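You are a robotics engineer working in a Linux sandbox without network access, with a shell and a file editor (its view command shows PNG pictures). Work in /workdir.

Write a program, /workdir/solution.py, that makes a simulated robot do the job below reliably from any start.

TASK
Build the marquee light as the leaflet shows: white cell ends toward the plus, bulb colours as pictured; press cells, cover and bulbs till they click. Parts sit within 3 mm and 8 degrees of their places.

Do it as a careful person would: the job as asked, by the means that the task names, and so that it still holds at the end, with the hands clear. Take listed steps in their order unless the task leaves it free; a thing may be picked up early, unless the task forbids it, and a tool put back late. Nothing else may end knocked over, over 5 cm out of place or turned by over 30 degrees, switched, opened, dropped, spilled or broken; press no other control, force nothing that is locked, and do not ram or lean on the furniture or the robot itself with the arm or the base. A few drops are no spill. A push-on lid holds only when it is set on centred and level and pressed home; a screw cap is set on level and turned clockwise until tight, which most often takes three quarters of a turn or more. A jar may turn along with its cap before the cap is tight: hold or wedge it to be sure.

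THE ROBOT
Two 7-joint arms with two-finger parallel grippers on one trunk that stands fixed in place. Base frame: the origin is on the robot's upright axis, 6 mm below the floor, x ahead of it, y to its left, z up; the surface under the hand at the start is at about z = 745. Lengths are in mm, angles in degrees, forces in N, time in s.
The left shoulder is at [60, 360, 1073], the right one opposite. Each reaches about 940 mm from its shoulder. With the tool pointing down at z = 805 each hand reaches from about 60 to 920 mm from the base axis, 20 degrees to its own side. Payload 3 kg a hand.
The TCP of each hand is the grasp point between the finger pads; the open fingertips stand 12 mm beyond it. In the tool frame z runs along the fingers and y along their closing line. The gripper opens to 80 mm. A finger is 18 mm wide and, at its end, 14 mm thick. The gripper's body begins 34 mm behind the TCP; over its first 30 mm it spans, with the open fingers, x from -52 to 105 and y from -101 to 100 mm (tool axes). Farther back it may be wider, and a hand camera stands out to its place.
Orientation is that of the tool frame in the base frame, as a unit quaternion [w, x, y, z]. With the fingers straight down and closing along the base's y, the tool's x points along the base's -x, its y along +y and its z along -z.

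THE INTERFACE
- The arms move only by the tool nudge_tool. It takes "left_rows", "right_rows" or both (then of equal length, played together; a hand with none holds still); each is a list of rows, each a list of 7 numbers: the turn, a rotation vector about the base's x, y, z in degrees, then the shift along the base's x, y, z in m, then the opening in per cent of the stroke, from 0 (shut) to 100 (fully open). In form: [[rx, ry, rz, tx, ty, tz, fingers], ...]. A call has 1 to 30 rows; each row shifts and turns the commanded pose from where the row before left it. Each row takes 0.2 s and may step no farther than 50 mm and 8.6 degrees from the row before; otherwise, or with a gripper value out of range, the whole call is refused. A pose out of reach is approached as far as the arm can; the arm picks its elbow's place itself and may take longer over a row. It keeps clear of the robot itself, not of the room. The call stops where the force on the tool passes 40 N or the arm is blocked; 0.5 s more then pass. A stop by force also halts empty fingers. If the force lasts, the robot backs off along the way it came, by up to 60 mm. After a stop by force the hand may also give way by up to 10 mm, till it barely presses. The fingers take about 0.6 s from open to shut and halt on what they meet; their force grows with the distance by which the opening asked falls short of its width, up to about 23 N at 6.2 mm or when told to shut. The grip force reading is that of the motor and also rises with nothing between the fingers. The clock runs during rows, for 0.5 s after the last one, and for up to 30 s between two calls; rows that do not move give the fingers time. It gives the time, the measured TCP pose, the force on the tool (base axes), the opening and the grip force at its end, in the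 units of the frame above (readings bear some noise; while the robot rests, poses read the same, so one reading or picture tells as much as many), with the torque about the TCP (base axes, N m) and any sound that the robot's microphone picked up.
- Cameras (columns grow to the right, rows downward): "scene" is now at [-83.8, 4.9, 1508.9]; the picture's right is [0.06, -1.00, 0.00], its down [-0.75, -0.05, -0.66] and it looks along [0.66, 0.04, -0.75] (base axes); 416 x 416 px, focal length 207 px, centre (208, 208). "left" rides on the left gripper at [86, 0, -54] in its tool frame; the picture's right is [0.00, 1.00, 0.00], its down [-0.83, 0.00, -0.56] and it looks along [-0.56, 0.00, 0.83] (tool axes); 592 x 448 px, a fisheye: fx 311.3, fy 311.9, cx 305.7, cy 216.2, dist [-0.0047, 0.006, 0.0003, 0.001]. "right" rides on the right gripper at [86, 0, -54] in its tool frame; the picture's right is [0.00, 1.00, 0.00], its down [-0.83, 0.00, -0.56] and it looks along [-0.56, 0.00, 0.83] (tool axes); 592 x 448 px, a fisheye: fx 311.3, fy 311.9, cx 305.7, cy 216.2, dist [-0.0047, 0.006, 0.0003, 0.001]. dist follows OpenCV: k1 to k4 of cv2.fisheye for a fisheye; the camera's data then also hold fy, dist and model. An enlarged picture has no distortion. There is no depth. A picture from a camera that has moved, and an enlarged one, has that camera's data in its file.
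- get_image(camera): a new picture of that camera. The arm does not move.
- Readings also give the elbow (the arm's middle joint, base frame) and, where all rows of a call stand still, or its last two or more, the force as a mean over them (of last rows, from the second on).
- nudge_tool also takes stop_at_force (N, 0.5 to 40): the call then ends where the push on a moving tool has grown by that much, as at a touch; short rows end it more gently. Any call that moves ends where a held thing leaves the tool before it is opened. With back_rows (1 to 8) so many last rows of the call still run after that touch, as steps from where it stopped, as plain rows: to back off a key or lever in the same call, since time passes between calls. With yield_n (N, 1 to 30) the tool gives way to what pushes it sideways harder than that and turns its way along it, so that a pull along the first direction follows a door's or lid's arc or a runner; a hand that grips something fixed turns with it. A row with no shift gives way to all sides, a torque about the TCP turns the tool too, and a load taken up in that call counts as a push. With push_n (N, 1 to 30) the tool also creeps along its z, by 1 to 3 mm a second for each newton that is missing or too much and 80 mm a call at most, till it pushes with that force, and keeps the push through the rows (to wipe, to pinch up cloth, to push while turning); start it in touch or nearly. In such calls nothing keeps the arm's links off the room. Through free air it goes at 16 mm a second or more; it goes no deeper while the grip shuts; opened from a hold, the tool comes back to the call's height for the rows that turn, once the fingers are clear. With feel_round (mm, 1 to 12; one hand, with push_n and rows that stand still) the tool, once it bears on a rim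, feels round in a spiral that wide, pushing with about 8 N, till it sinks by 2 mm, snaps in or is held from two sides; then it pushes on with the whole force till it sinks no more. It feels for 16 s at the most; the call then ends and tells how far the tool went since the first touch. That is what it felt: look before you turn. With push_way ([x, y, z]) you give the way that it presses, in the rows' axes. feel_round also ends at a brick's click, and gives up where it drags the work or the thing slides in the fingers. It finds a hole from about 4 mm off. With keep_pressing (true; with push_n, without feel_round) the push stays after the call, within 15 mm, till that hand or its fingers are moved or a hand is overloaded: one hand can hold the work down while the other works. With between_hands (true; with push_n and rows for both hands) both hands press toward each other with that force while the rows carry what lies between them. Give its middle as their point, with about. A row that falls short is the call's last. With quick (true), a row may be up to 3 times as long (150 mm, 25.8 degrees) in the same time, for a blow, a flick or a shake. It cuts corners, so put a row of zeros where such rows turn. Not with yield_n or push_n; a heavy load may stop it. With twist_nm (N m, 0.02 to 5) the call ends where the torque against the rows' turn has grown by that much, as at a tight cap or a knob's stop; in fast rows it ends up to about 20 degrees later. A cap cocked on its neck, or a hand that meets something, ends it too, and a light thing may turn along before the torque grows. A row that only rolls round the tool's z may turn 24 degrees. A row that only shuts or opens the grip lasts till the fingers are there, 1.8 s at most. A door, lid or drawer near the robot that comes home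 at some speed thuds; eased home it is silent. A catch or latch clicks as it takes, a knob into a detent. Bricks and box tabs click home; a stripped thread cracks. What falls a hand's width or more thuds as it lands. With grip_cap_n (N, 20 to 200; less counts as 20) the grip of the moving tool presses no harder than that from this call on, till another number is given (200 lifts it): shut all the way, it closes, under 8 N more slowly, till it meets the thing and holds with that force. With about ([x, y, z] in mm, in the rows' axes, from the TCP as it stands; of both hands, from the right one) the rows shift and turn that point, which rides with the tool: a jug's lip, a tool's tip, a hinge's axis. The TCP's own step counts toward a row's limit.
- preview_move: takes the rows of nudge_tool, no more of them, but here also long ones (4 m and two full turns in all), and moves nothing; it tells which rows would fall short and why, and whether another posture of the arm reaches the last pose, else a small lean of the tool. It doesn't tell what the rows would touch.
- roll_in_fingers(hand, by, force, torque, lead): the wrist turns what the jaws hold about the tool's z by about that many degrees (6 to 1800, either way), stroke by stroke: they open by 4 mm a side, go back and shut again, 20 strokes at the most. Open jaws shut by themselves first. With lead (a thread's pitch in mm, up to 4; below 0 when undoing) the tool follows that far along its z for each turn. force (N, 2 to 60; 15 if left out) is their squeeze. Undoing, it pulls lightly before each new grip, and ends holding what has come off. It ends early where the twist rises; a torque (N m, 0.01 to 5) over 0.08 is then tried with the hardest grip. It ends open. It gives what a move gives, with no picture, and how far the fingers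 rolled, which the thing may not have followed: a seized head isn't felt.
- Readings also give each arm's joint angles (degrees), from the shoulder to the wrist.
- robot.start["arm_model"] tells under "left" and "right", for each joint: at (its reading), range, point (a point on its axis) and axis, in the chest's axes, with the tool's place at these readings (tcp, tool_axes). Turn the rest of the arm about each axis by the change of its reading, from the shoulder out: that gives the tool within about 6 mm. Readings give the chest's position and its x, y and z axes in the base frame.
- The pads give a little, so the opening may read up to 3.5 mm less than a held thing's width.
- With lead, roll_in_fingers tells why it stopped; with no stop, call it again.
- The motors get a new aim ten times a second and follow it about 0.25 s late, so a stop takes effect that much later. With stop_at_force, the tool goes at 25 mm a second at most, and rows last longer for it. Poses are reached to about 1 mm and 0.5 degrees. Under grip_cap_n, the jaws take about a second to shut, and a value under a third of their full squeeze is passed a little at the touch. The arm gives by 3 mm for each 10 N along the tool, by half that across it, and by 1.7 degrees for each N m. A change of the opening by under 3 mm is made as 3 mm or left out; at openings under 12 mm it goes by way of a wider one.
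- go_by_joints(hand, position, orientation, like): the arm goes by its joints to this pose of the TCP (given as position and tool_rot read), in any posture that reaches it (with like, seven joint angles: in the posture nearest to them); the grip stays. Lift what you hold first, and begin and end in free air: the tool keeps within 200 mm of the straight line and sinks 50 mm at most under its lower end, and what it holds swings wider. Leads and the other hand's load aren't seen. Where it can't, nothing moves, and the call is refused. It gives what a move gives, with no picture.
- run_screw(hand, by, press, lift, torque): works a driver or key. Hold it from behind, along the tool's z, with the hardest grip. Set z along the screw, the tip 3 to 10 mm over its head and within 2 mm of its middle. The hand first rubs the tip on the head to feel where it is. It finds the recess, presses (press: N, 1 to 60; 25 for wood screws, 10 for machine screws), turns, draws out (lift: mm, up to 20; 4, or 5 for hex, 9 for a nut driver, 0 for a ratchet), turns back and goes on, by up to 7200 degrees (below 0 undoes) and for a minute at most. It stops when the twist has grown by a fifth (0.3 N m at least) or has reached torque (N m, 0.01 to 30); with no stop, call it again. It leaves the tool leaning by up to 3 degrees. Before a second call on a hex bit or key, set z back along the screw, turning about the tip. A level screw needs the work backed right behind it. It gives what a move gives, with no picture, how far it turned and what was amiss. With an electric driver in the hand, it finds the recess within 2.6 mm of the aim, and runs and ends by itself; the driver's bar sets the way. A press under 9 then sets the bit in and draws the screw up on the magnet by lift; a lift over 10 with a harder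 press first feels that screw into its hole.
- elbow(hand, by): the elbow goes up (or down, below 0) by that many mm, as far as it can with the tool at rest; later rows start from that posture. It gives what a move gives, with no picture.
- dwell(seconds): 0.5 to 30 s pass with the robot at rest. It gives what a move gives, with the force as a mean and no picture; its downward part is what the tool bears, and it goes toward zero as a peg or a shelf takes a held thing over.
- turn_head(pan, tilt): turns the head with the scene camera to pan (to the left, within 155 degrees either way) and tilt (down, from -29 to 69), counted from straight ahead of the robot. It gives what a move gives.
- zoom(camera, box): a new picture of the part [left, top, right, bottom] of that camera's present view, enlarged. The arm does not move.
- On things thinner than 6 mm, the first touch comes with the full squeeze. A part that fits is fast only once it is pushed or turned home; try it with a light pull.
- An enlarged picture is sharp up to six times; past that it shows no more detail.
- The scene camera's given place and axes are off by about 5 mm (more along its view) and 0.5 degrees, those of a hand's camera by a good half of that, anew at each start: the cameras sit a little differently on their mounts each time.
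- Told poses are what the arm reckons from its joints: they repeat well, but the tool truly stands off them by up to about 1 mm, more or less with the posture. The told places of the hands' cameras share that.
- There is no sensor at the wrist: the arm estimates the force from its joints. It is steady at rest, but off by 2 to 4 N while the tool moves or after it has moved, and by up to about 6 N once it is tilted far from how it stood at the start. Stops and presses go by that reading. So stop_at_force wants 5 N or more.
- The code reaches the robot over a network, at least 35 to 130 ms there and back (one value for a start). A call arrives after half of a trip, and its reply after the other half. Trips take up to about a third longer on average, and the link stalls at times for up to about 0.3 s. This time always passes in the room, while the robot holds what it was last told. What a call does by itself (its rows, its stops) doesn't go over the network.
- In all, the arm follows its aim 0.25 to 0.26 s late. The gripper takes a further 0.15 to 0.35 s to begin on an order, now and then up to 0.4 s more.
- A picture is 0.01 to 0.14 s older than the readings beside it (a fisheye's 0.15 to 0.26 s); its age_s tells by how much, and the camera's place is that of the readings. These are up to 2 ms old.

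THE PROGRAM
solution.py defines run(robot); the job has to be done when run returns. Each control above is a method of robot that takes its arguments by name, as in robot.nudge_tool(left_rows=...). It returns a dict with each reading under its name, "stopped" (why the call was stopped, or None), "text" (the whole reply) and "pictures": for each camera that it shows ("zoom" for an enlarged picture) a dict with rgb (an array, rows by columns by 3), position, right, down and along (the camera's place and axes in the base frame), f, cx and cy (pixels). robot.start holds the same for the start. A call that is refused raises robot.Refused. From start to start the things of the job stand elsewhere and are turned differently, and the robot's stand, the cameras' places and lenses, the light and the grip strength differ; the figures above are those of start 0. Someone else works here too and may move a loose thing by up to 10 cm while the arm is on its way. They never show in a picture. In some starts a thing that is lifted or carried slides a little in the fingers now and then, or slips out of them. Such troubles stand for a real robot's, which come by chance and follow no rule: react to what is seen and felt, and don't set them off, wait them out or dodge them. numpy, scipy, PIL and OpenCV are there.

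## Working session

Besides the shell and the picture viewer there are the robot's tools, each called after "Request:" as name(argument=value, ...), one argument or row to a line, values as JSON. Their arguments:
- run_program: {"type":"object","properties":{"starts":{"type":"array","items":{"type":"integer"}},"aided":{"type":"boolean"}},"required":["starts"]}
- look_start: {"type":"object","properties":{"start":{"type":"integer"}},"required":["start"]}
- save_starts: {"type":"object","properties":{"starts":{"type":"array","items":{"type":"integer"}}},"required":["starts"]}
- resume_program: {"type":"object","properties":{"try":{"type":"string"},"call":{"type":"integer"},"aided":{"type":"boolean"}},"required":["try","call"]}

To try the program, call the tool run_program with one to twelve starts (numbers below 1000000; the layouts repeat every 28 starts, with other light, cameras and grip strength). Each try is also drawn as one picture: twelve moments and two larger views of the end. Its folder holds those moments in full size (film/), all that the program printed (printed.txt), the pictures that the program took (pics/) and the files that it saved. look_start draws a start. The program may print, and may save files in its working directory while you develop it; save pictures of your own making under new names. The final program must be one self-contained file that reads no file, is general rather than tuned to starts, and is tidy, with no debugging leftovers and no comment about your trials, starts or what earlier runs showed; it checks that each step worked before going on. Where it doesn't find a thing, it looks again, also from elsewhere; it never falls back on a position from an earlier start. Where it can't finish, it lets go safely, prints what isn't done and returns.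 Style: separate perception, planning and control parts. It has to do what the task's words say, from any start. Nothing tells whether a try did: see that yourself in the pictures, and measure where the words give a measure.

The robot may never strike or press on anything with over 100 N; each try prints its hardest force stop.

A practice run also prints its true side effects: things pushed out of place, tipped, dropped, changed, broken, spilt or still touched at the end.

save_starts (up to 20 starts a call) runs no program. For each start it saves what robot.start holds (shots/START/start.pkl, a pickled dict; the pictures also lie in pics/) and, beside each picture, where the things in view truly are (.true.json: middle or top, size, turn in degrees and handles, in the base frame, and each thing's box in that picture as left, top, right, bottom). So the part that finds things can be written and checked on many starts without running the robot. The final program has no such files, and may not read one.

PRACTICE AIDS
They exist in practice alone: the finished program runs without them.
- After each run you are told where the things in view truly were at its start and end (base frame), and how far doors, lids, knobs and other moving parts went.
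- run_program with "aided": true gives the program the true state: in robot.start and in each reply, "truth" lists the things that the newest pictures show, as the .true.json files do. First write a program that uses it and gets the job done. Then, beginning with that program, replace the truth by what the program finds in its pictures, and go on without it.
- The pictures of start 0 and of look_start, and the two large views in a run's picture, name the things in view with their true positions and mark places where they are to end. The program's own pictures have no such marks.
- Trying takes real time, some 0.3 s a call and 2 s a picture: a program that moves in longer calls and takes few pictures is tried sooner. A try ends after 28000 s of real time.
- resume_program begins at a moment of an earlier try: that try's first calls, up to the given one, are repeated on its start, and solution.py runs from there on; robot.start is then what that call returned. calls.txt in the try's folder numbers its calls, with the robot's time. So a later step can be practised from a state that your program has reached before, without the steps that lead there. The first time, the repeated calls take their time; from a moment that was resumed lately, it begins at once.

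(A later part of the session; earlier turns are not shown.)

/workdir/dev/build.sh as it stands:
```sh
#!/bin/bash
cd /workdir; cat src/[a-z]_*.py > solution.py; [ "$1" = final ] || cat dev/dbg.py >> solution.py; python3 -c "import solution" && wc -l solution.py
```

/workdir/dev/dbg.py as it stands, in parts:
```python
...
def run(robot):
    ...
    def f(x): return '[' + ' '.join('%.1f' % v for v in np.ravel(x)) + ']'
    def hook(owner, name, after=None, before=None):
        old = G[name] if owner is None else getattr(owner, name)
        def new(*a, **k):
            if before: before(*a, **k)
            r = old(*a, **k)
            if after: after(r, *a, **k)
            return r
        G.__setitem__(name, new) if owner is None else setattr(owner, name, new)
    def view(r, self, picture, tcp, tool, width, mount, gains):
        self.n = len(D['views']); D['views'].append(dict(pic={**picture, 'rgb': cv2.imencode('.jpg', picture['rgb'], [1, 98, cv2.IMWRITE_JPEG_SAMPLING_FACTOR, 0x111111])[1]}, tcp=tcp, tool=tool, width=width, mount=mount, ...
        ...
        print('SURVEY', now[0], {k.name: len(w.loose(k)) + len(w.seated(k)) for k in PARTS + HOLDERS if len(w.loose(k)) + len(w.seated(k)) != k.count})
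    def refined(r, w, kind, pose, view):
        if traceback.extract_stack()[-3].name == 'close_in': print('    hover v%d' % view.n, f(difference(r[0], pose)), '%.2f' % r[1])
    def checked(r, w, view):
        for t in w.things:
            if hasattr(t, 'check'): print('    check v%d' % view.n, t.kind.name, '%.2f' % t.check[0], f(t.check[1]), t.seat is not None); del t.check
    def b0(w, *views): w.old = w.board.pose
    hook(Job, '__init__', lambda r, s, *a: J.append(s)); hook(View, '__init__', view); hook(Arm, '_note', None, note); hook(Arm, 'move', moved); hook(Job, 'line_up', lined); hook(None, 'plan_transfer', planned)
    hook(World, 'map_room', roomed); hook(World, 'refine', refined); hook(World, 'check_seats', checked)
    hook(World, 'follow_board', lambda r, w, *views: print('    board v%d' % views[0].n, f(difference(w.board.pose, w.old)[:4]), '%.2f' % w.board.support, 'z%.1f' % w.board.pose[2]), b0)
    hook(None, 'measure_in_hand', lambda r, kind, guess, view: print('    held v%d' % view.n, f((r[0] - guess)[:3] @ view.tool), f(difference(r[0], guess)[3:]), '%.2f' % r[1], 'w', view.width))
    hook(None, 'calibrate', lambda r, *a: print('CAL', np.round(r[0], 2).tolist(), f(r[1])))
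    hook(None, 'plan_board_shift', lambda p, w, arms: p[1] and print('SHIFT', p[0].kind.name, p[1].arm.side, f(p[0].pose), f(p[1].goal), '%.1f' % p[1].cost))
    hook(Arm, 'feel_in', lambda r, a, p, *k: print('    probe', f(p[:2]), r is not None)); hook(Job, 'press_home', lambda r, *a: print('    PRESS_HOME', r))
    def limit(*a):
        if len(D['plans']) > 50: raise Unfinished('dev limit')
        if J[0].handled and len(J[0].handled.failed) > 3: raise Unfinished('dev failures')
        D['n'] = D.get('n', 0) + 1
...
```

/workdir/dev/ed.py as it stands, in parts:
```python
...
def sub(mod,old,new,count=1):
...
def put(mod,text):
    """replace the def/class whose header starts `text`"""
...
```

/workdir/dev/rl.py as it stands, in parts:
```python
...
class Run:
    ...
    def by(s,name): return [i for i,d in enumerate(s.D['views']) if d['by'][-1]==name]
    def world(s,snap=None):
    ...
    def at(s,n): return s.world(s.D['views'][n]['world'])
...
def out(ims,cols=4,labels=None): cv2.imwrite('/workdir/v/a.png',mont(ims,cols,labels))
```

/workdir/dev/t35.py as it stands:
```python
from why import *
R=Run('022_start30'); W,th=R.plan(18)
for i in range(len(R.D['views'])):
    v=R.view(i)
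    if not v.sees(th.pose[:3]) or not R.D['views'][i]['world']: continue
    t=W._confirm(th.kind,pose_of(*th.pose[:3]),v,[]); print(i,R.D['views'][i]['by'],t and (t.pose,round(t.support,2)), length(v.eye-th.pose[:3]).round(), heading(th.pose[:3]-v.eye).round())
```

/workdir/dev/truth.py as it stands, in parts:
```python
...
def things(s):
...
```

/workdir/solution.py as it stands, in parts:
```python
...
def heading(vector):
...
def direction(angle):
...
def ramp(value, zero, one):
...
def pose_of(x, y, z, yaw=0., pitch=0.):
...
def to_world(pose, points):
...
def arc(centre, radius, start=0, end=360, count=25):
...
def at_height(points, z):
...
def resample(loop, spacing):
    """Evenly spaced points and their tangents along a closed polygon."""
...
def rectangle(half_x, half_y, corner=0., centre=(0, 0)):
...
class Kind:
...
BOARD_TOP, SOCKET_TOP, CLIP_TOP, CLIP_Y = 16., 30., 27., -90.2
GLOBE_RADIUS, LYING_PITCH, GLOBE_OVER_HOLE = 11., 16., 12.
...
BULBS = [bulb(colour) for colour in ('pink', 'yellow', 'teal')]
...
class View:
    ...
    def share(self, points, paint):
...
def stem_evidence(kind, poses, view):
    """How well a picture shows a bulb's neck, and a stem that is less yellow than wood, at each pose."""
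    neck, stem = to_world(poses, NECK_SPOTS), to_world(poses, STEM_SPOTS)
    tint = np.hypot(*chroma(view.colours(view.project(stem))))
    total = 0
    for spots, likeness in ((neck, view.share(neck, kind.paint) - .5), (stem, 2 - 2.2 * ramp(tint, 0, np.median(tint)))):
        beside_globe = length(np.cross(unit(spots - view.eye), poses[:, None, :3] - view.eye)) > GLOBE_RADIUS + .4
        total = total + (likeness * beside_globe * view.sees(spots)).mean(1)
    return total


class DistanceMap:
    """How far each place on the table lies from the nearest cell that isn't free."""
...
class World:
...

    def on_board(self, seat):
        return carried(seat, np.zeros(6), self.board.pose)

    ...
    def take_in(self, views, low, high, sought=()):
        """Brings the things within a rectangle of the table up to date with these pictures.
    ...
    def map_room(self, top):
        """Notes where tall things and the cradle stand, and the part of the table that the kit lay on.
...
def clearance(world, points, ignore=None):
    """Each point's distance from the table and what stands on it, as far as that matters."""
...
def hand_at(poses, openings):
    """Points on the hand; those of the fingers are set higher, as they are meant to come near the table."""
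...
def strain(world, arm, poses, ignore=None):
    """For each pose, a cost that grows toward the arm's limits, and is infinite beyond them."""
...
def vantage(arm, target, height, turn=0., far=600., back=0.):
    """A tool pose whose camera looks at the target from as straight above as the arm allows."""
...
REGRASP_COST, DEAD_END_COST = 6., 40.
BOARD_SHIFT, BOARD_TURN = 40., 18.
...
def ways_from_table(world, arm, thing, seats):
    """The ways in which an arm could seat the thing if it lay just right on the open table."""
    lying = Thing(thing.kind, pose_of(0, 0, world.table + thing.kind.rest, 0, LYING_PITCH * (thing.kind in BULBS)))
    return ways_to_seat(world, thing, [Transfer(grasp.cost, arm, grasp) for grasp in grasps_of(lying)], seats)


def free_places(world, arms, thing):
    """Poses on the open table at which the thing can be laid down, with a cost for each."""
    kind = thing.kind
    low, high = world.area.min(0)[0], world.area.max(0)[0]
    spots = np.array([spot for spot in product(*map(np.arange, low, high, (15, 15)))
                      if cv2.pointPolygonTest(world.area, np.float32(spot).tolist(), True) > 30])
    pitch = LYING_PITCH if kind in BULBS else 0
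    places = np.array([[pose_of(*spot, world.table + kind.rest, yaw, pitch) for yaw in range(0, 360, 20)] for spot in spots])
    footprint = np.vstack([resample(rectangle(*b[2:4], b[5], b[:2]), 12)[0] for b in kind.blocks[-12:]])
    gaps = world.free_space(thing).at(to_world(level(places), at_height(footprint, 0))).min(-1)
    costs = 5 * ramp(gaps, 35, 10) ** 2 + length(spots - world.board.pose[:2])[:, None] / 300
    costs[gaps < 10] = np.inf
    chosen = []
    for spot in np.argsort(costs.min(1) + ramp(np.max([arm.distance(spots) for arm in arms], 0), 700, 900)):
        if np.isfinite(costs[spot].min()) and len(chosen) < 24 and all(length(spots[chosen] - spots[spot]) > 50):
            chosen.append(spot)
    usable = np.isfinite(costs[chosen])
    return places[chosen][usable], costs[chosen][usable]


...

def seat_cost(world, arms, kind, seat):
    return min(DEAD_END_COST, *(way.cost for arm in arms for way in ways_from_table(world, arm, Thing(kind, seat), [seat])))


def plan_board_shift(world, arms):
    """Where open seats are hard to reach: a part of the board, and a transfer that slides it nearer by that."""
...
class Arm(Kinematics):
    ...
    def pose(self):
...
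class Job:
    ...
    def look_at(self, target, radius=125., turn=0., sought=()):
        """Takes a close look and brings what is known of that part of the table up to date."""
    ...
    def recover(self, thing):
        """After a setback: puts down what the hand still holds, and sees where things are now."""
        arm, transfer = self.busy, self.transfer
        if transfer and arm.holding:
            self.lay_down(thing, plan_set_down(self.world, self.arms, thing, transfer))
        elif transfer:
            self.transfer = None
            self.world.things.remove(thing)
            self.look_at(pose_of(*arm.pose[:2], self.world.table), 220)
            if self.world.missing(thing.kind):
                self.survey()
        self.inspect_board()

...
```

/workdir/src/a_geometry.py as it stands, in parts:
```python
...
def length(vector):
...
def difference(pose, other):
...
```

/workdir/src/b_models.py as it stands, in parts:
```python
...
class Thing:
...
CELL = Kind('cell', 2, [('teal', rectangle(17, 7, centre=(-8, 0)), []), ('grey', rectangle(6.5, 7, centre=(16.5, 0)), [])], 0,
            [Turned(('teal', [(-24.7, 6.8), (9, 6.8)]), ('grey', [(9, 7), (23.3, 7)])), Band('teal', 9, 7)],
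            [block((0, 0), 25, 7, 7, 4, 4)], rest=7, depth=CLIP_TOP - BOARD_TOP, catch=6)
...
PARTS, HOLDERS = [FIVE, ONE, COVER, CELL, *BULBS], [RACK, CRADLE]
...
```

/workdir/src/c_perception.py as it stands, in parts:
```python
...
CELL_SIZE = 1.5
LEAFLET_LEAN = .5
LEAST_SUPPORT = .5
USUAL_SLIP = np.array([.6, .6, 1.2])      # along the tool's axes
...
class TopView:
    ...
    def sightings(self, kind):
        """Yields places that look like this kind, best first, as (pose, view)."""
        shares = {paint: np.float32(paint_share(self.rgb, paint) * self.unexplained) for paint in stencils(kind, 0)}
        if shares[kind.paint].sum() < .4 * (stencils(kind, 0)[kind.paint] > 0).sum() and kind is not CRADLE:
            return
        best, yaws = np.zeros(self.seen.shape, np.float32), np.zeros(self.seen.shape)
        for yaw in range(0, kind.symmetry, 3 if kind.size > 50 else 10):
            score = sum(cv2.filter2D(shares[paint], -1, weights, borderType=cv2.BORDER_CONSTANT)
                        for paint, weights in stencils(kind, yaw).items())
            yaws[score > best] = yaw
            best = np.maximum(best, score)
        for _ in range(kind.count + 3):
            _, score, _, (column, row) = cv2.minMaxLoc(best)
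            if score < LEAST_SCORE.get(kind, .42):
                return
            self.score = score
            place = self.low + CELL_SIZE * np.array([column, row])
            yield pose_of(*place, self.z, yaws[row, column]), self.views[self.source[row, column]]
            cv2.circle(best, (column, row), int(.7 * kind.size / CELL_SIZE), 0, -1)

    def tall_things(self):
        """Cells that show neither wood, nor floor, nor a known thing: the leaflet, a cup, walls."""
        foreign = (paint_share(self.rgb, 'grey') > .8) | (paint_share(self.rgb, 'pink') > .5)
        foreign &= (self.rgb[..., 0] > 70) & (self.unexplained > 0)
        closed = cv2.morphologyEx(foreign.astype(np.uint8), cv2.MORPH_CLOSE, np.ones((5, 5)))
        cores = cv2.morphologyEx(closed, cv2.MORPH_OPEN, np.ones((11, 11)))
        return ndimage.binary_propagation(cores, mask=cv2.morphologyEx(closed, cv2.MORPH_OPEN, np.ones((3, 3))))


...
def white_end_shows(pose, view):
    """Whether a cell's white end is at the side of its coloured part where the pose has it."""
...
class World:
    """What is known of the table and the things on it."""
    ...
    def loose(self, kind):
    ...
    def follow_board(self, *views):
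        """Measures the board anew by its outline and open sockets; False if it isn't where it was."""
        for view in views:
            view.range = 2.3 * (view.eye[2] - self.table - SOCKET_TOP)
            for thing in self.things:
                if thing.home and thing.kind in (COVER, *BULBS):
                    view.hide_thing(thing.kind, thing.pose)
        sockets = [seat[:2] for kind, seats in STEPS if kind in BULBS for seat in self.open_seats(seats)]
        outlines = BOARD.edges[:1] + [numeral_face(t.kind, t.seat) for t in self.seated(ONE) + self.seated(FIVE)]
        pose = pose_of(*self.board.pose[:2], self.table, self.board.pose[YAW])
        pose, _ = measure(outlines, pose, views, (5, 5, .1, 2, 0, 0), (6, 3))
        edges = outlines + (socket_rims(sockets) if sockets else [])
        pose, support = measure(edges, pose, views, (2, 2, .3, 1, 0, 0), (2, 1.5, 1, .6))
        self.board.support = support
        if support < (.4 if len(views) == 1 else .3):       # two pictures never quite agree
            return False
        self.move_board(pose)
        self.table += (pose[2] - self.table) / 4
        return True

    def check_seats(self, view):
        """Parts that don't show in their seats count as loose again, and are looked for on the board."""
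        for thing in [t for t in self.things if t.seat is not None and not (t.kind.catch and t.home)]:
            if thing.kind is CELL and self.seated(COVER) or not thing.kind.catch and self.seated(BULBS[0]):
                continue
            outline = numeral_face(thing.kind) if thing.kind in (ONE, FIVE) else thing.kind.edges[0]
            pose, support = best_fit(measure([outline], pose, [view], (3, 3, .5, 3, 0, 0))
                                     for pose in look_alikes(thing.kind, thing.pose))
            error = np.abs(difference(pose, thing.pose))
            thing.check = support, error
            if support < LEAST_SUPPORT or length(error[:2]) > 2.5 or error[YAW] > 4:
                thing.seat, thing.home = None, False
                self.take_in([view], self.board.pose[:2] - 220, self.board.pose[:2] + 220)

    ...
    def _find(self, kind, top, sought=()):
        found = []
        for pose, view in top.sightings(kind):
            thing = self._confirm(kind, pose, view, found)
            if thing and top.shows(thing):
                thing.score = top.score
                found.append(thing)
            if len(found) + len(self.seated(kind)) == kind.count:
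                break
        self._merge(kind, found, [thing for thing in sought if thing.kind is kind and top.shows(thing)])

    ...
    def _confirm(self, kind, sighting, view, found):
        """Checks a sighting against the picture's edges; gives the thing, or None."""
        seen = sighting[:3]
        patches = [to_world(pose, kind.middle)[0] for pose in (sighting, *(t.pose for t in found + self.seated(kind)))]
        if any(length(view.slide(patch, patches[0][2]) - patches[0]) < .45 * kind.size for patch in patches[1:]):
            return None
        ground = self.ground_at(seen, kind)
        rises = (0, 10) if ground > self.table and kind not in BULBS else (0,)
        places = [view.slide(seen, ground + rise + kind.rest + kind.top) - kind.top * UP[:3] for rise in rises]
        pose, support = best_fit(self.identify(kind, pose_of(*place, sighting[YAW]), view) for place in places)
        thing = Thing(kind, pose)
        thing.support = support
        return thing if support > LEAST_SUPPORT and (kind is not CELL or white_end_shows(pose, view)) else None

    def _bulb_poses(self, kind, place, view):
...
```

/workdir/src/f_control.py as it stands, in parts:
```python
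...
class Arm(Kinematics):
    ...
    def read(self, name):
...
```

```bash
cd /workdir/dev && python3 - <<'E'
from ed import *
sub('c','            self.score = score\n','')
sub('c','                thing.score = top.score\n','')
sub('c','        self.board.support = support\n','')
sub('c','            thing.check = support, error\n','')
sub('c','''        thing = Thing(kind, pose)
        thing.support = support
        return thing if support > LEAST_SUPPORT and (kind is not CELL or white_end_shows(pose, view)) else None
''','''        if support < LEAST_SUPPORT or kind is CELL and not white_end_shows(pose, view):
            return None
        return Thing(kind, pose)
''')
s=open('dbg.py').read()
s=s.replace('''    def checked(r, w, view):
        for t in w.things:
            if hasattr(t, 'check'): print('    check v%d' % view.n, t.kind.name, '%.2f' % t.check[0], f(t.check[1]), t.seat is not None); del t.check
''','''    def checked(r, fits):
        fr = sys._getframe(2)
        if fr.f_code.co_name == 'check_seats':
            t = fr.f_locals['thing']; e = abs(difference(r[0], t.pose)); print('    check v%d' % fr.f_locals['view'].n, t.kind.name, '%.2f' % r[1], f(e), bool(r[1] >= .5 and length(e[:2]) <= 2.5 and e[3] <= 4))
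    hook(None, 'measure', lambda r, *a: D.__setitem__('support', r[1]))
''').replace("hook(World, 'check_seats', checked)","hook(None, 'best_fit', checked)").replace("w.board.support","D['support']")
open('dbg.py','w').write(s)
E
cd ..; awk 'length>120{print FILENAME":"FNR": "$0}' src/*.py | sed 's/^src\///'
```

```text
b_models.py:150: GLOBE_PROFILE = [(-11.1, 0), (-10.8, 2.8), (-9.5, 6.6), (-7.5, 8.9), (-4, 10.7), (0, 11.1), (3, 10.9), (6, 10), (10, 7.6)]
b_models.py:189: CELL = Kind('cell', 2, [('teal', rectangle(17, 7, centre=(-8, 0)), []), ('grey', rectangle(6.5, 7, centre=(16.5, 0)), [])], 0,
b_models.py:235:     body = [(x, y, z, 0) for half, corners in slabs for x, z in corners for y in np.linspace(-half, half, 2 + half // 7)]
b_models.py:236:     flange = [(*spot, z, 0) for radius, z in ((45, -100), (55, -140), (65, -180)) for spot in arc((0, 0), radius, 0, 330, 12)]
c_perception.py:213:     ring = to_world(board, at_height(np.vstack([resample(rectangle(126 + gap, 114 + gap), 6)[0] for gap in (20, 35, 50)]), 0))
c_perception.py:391:     for spots, likeness in ((neck, view.share(neck, kind.paint) - .5), (stem, 2 - 2.2 * ramp(tint, 0, np.median(tint)))):
c_perception.py:555:         top.unexplained = np.uint8(top.seen & (anything.distances > 10) & (DistanceMap(elsewhere, top.low).distances < 60))
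c_perception.py:614:         return [lying[peak] for peak in peaks[np.argsort(evidence[peaks])[-2:]] if evidence[peak] > evidence.max() - .25]
e_planning.py:101:     return clearance(world, hand_at(pose, opening), thing).min() > .5 and strain(world, arm, pose[None], thing)[0] < np.inf
e_planning.py:115:     poses = np.array([vantage(arm, target, 260, turn, far, 3 * abs(turn)) for far in range(580 if turn else 630, 300, -20)])
e_planning.py:184:         return [((*(a + b) / 2, BOARD_TOP + 8), heading(a - b), length(a - b) + 16, length(a + b) / 60, True) for a, b in pairs]
e_planning.py:189:     return [((*43 * direction(angle), 7), angle, 38, abs(angle - 45) / 25, angle > -20) for angle in range(45, -121, -15)]
e_planning.py:277:     places = np.array([[pose_of(*spot, world.table + kind.rest, yaw, pitch) for yaw in range(0, 360, 20)] for spot in spots])
e_planning.py:335:     return min(DEAD_END_COST, *(way.cost for arm in arms for way in ways_from_table(world, arm, Thing(kind, seat), [seat])))
e_planning.py:345:     moves = np.array([np.zeros(6)] + [pose_of(*steps * BOARD_SHIFT * direction(heading(-start) + aside), 0, turn * BOARD_TURN)
e_planning.py:346:                                       for steps, aside, turn in product((1, 2, 3), range(-60, 61, 20), (-1, -.5, 0, .5, 1))])
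g_job.py:99:         self.world.map_room(self.world.take_in(views, frame[:2] - (420, 750), frame[:2] + (450, 750), self.world.things))
g_job.py:299:         self.look_at(thing.pose, max(125, kind.size + 50), (0, 35, -35)[(len(thing.failed) + self.surveys) % 3], [thing])
```

```bash
cd /workdir/dev && python3 - <<'E'
from ed import *
sub('b','''GLOBE_PROFILE = [(-11.1, 0), (-10.8, 2.8), (-9.5, 6.6), (-7.5, 8.9), (-4, 10.7), (0, 11.1), (3, 10.9), (6, 10), (10, 7.6)]''',
'''GLOBE_PROFILE = [(-11.1, 0), (-10.8, 2.8), (-9.5, 6.6), (-7.5, 8.9), (-4, 10.7),
                 (0, 11.1), (3, 10.9), (6, 10), (10, 7.6)]''')
sub('b','''CELL = Kind('cell', 2, [('teal', rectangle(17, 7, centre=(-8, 0)), []), ('grey', rectangle(6.5, 7, centre=(16.5, 0)), [])], 0,''',
'''CELL = Kind('cell', 2, [('teal', rectangle(17, 7, centre=(-8, 0)), []),
                        ('grey', rectangle(6.5, 7, centre=(16.5, 0)), [])], 0,''')
sub('b','''    body = [(x, y, z, 0) for half, corners in slabs for x, z in corners for y in np.linspace(-half, half, 2 + half // 7)]
    flange = [(*spot, z, 0) for radius, z in ((45, -100), (55, -140), (65, -180)) for spot in arc((0, 0), radius, 0, 330, 12)]''',
'''    body = [(x, y, z, 0) for half, corners in slabs for x, z in corners
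            for y in np.linspace(-half, half, 2 + half // 7)]
    flange = [(*spot, z, 0) for radius, z in ((45, -100), (55, -140), (65, -180))
              for spot in arc((0, 0), radius, 0, 330, 12)]''')
sub('c','''    ring = to_world(board, at_height(np.vstack([resample(rectangle(126 + gap, 114 + gap), 6)[0] for gap in (20, 35, 50)]), 0))
''','''    loops = [resample(rectangle(126 + gap, 114 + gap), 6)[0] for gap in (20, 35, 50)]
    ring = to_world(board, at_height(np.vstack(loops), 0))
''')
sub('c','''    total = 0
    for spots, likeness in ((neck, view.share(neck, kind.paint) - .5), (stem, 2 - 2.2 * ramp(tint, 0, np.median(tint)))):
''','''    like_neck, like_stem = view.share(neck, kind.paint) - .5, 2 - 2.2 * ramp(tint, 0, np.median(tint))
    total = 0
    for spots, likeness in ((neck, like_neck), (stem, like_stem)):
''')
sub('c','''        top.unexplained = np.uint8(top.seen & (anything.distances > 10) & (DistanceMap(elsewhere, top.low).distances < 60))
''','''        near_kit = DistanceMap(elsewhere, top.low).distances < 60
        top.unexplained = np.uint8(top.seen & near_kit & (anything.distances > 10))
''')
sub('c','''        return [lying[peak] for peak in peaks[np.argsort(evidence[peaks])[-2:]] if evidence[peak] > evidence.max() - .25]
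''','''        peaks = peaks[np.argsort(evidence[peaks])[-2:]]
        return lying[peaks[evidence[peaks] > evidence.max() - .25]]
''')
sub('e','''    return clearance(world, hand_at(pose, opening), thing).min() > .5 and strain(world, arm, pose[None], thing)[0] < np.inf
''','''    fits = clearance(world, hand_at(pose, opening), thing).min() > .5
    return fits and np.isfinite(strain(world, arm, pose[None], thing)[0])
''')
sub('e','''    poses = np.array([vantage(arm, target, 260, turn, far, 3 * abs(turn)) for far in range(580 if turn else 630, 300, -20)])
''','''    reaches = range(580 if turn else 630, 300, -20)
    poses = np.array([vantage(arm, target, 260, turn, far, 3 * abs(turn)) for far in reaches])
''')
sub('e','''        return [((*(a + b) / 2, BOARD_TOP + 8), heading(a - b), length(a - b) + 16, length(a + b) / 60, True) for a, b in pairs]
''','''        return [((*(a + b) / 2, BOARD_TOP + 8), heading(a - b), length(a - b) + 16, length(a + b) / 60, True)
                for a, b in pairs]
''')
sub('e','''    return [((*43 * direction(angle), 7), angle, 38, abs(angle - 45) / 25, angle > -20) for angle in range(45, -121, -15)]
''','''    return [((*43 * direction(angle), 7), angle, 38, abs(angle - 45) / 25, angle > -20)
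            for angle in range(45, -121, -15)]
''')
sub('e','''    pitch = LYING_PITCH if kind in BULBS else 0
    places = np.array([[pose_of(*spot, world.table + kind.rest, yaw, pitch) for yaw in range(0, 360, 20)] for spot in spots])
''','''    places = np.array([[world.lying_pose(kind, spot, yaw) for yaw in range(0, 360, 20)] for spot in spots])
''')
sub('e','''    lying = Thing(thing.kind, pose_of(0, 0, world.table + thing.kind.rest, 0, LYING_PITCH * (thing.kind in BULBS)))
''','''    lying = Thing(thing.kind, world.lying_pose(thing.kind, (0, 0), 0))
''')
sub('c','''    def on_board(self, seat):
''','''    def forget(self, thing):
        self.things = [other for other in self.things if other is not thing]

    def lying_pose(self, kind, spot, yaw):
        return pose_of(*spot, self.table + kind.rest, yaw, LYING_PITCH if kind in BULBS else 0)

    def on_board(self, seat):
''')
sub('g','self.world.things.remove(thing)','self.world.forget(thing)')
put('e','''
def seat_cost(world, arms, kind, seat):
    ways = [way for arm in arms for way in ways_from_table(world, arm, Thing(kind, seat), [seat])]
    return min(DEAD_END_COST, *(way.cost for way in ways))
''')
sub('e','''    moves = np.array([np.zeros(6)] + [pose_of(*steps * BOARD_SHIFT * direction(heading(-start) + aside), 0, turn * BOARD_TURN)
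                                      for steps, aside, turn in product((1, 2, 3), range(-60, 61, 20), (-1, -.5, 0, .5, 1))])
''','''    moves = np.array([np.zeros(6)] + [
        pose_of(*steps * BOARD_SHIFT * direction(heading(-start) + aside), 0, turn * BOARD_TURN)
        for steps, aside, turn in product((1, 2, 3), range(-60, 61, 20), (-1, -.5, 0, .5, 1))])
''')
sub('g','''        self.world.map_room(self.world.take_in(views, frame[:2] - (420, 750), frame[:2] + (450, 750), self.world.things))
''','''        top = self.world.take_in(views, frame[:2] - (420, 750), frame[:2] + (450, 750), self.world.things)
        self.world.map_room(top)
''')
sub('g','''        self.look_at(thing.pose, max(125, kind.size + 50), (0, 35, -35)[(len(thing.failed) + self.surveys) % 3], [thing])
''','''        turn = (0, 35, -35)[(len(thing.failed) + self.surveys) % 3]
        self.look_at(thing.pose, max(125, kind.size + 50), turn, [thing])
''')
E
./build.sh; python3 -m pyflakes ../solution.py 2>&1 | head; sed -i 's/t and .%.2f.%t.support//; s/,round(t.support,2))/,)/' t26.py t35.py; python3 t26.py 024_start16 024_start17 | tail -5; python3 t37.py 024_start19; grep DARING ../runs/024_start19/log.txt | cut -c1-200; grep -B3 DARING ../runs/024_start19/log.txt | cut -c1-120
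```

```text
2044 solution.py
python3.13: No module named pyflakes
024_start17 70 teal bulb False 135
024_start17 76 teal bulb False 138
024_start17 85 teal bulb False 119
156 [1.06 4.38 6.42] 29.0 [0.41 1.48 2.15]
024_start19 22 teal bulb 11.1 -> inf None True
024_start19 max t 2.4
PLAN 22 1293.5 teal bulb [343.9 70.6 748.5 28.0 16.0 0.0] right c=11.1 DARING 4 r=517 [0.0 0.0 0.0 330.0 36.0 2.5 0.0] -> [478.6 329.3 754.5 -150.0 36.0 -0.0] table
    board v125 [-0.0 -0.2 -0.1 -0.1] 0.88 z737.3
PLAN 20 1293.5 teal bulb [343.9 70.6 748.5 28.0 16.0 0.0] None
PLAN 21 1293.5 teal bulb [343.9 70.6 748.5 28.0 16.0 0.0] None
PLAN 22 1293.5 teal bulb [343.9 70.6 748.5 28.0 16.0 0.0] right c=11.1 DARING 4 r=517 [0.0 0.0 0.0 330.0 36.0 2.5 0.0] -
```

```bash
cd /workdir/dev && python3 why.py 024_start19 20; cat > t41.py <<'E'
from rl import *
ims=[]
for n in sys.argv[1:]:
    R=Run(n); im=cv2.imread(R.dir+'/top.jpg'); D=R.D['room']
    f=lambda m:(~m).T[::-1,::-1]
    im[f(D['room'])]=im[f(D['room'])]//2+np.uint8([0,0,120]); im[f(D['leaflet'])]=im[f(D['leaflet'])]//2+np.uint8([120,0,0])
    ims.append(cv2.resize(im,None,fx=1 if len(sys.argv)==2 else .4,fy=1 if len(sys.argv)==2 else .4,interpolation=cv2.INTER_AREA))
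out(ims,min(4,len(ims)),sys.argv[1:])
E
python3 t41.py 024_start19
```

```text
teal bulb [343.94  70.57 748.49  27.98  16.     0.  ] 737.4935099127804 r 405.2734030329535
   [  0.   0.   0. 355.  36.   2.   0.] clear 9.4 margin 7.1 wrist 19 mid -8 [-8.7  0.  12. ] [351.  58. 743.]
   [  0.   0.   0. 350.  36.   2.   0.] clear 9.4 margin 7.1 wrist 23 mid -8 [-8.7  0.  12. ] [349.  58. 743.]
   [  3.   0.   0. 300.  36.   2.   0.] clear 9.4 margin 7.1 wrist 21 mid -8 [-8.7  0.  12. ] [336.  54. 743.]
   [  0.   0.   0. 345.  36.   2.   0.] clear 9.4 margin 7.1 wrist 27 mid -8 [-8.7  0.  12. ] [348.  57. 743.]
   [  0.   0.   0. 315.  36.   2.   0.] clear 9.4 margin 7.1 wrist 40 mid -8 [-8.7  0.  12. ] [341.  57. 743.]
   [  0.   0.   0. 320.  36.   2.   0.] clear 9.4 margin 7.1 wrist 47 mid -8 [-8.7  0.  12. ] [342.  57. 743.]
   near cradle [429.  43. 738. 165.   0.   0.]
   near teal bulb [365. -49. 748.  28.  16.  -0.]
```

View /workdir/v/a.png

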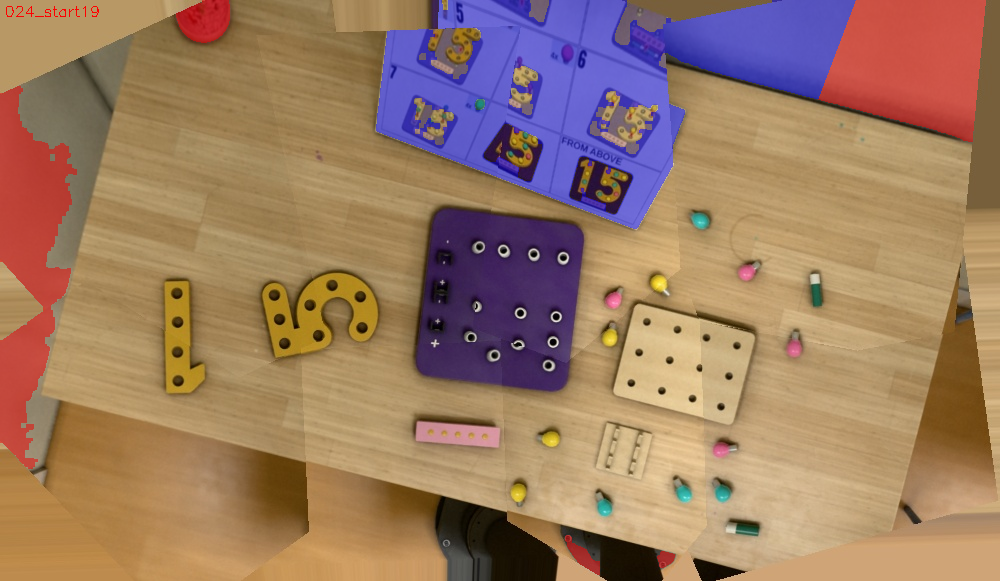

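```bash
cd /workdir/dev && python3 t41.py $(cd ../runs; ls -d 022_* 023_* 024_*)
```

```text
(no output)
```

View /workdir/v/a.png

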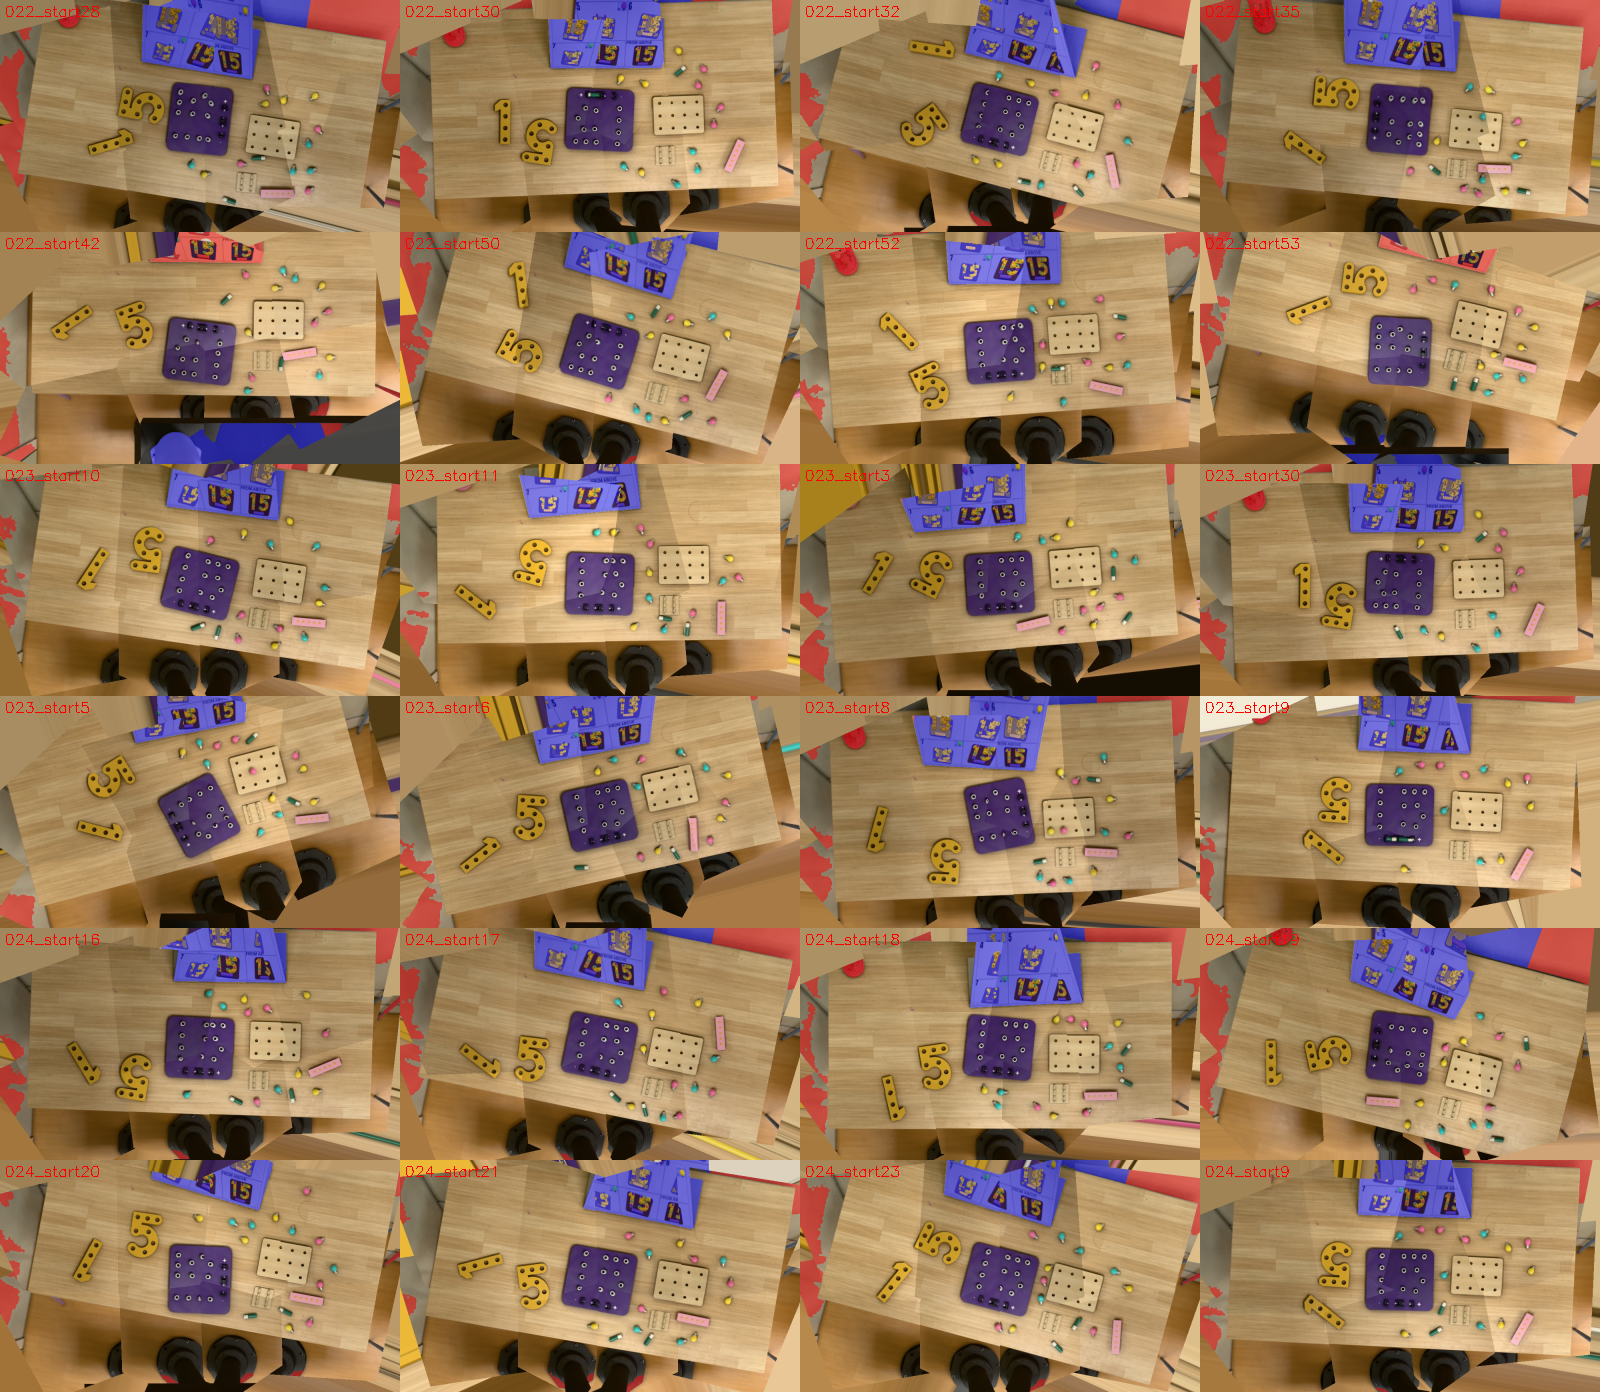

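```bash
cd /workdir/dev && python3 - <<'E'
from ed import *
sub('c','''        foreign &= (self.rgb[..., 0] > 70) & (self.unexplained > 0)
''','''        foreign &= (self.rgb[..., 0] > 70) & (self.unexplained > 0) & (length(self.points[..., :2]) > OWN_STAND)
''')
sub('c','''LEAFLET_LEAN = .5
''','''OWN_STAND = 450.        # within this distance of the base axis, the pictures show the robot itself
LEAFLET_LEAN = .5
''')
E
cat > t42.py <<'E'
from rl import *
ims=[]
for n in sys.argv[1:]:
    R=Run(n); I=R.by('survey')[:8]; V=[R.view(i) for i in I]; W=World(R.at(I[0]).board.pose); c=W.board.pose[:2]
    top=W.take_in(V,c-(420,750),c+(450,750),W.things); W.map_room(top); im=top.rgb.transpose(1,0,2)[::-1,::-1,::-1].copy()
    f=lambda m:(m.distances==0).T[::-1,::-1]
    im[f(W.room)]=im[f(W.room)]//2+np.uint8([0,0,120]); im[f(W.leaflet)]=im[f(W.leaflet)]//2+np.uint8([120,0,0]); print(n,heading(W.lean).round(),[k.name for k in PARTS+HOLDERS if len(W.loose(k))!=k.count],end='; ')
    ims.append(cv2.resize(im,None,fx=.4,fy=.4,interpolation=cv2.INTER_AREA))
out(ims,4,sys.argv[1:])
E
python3 t42.py 022_start32 022_start42 022_start53 024_start19 021_start42 023_start5 021_start43 021_start55
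```

```text
022_start32 -13.0 []; 022_start42 -1.0 []; 022_start53 -14.0 []; 024_start19 -21.0 []; 021_start42 -1.0 []; 023_start5 11.0 []; 021_start43 -6.0 []; 021_start55 7.0 []; 
```

View /workdir/v/a.png

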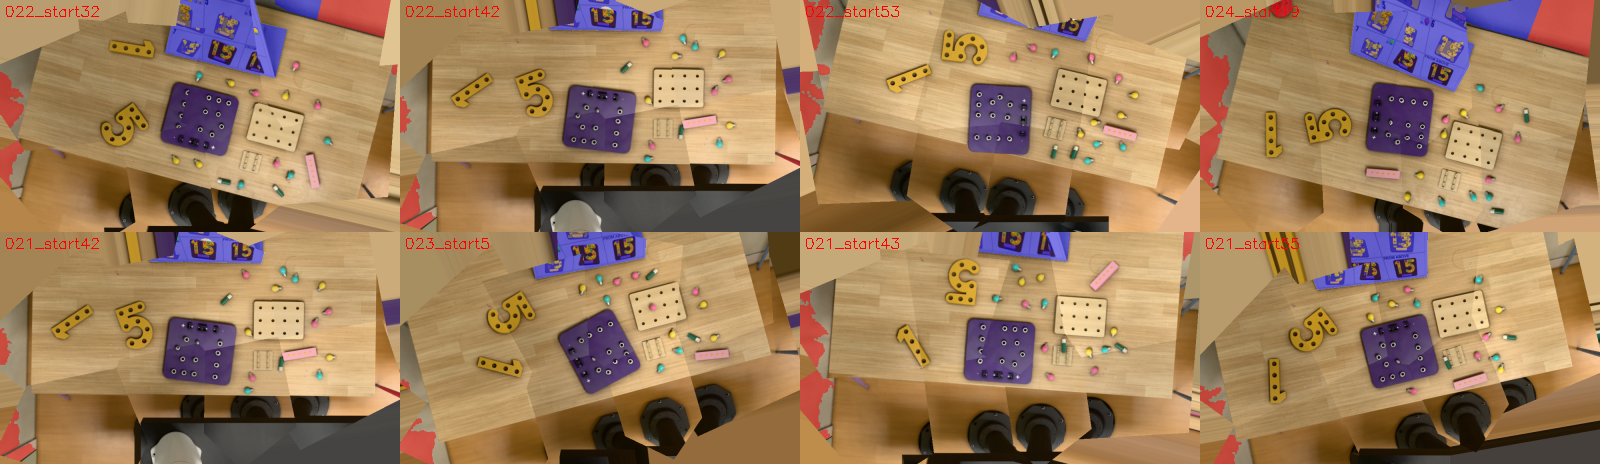

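```bash
cd /workdir && dev/build.sh && df -h /workdir | tail -1 && du -sh runs
```

```text
2045 solution.py
/dev/vda        252G  5.4G   76G   7% /
3.8G	runs
```

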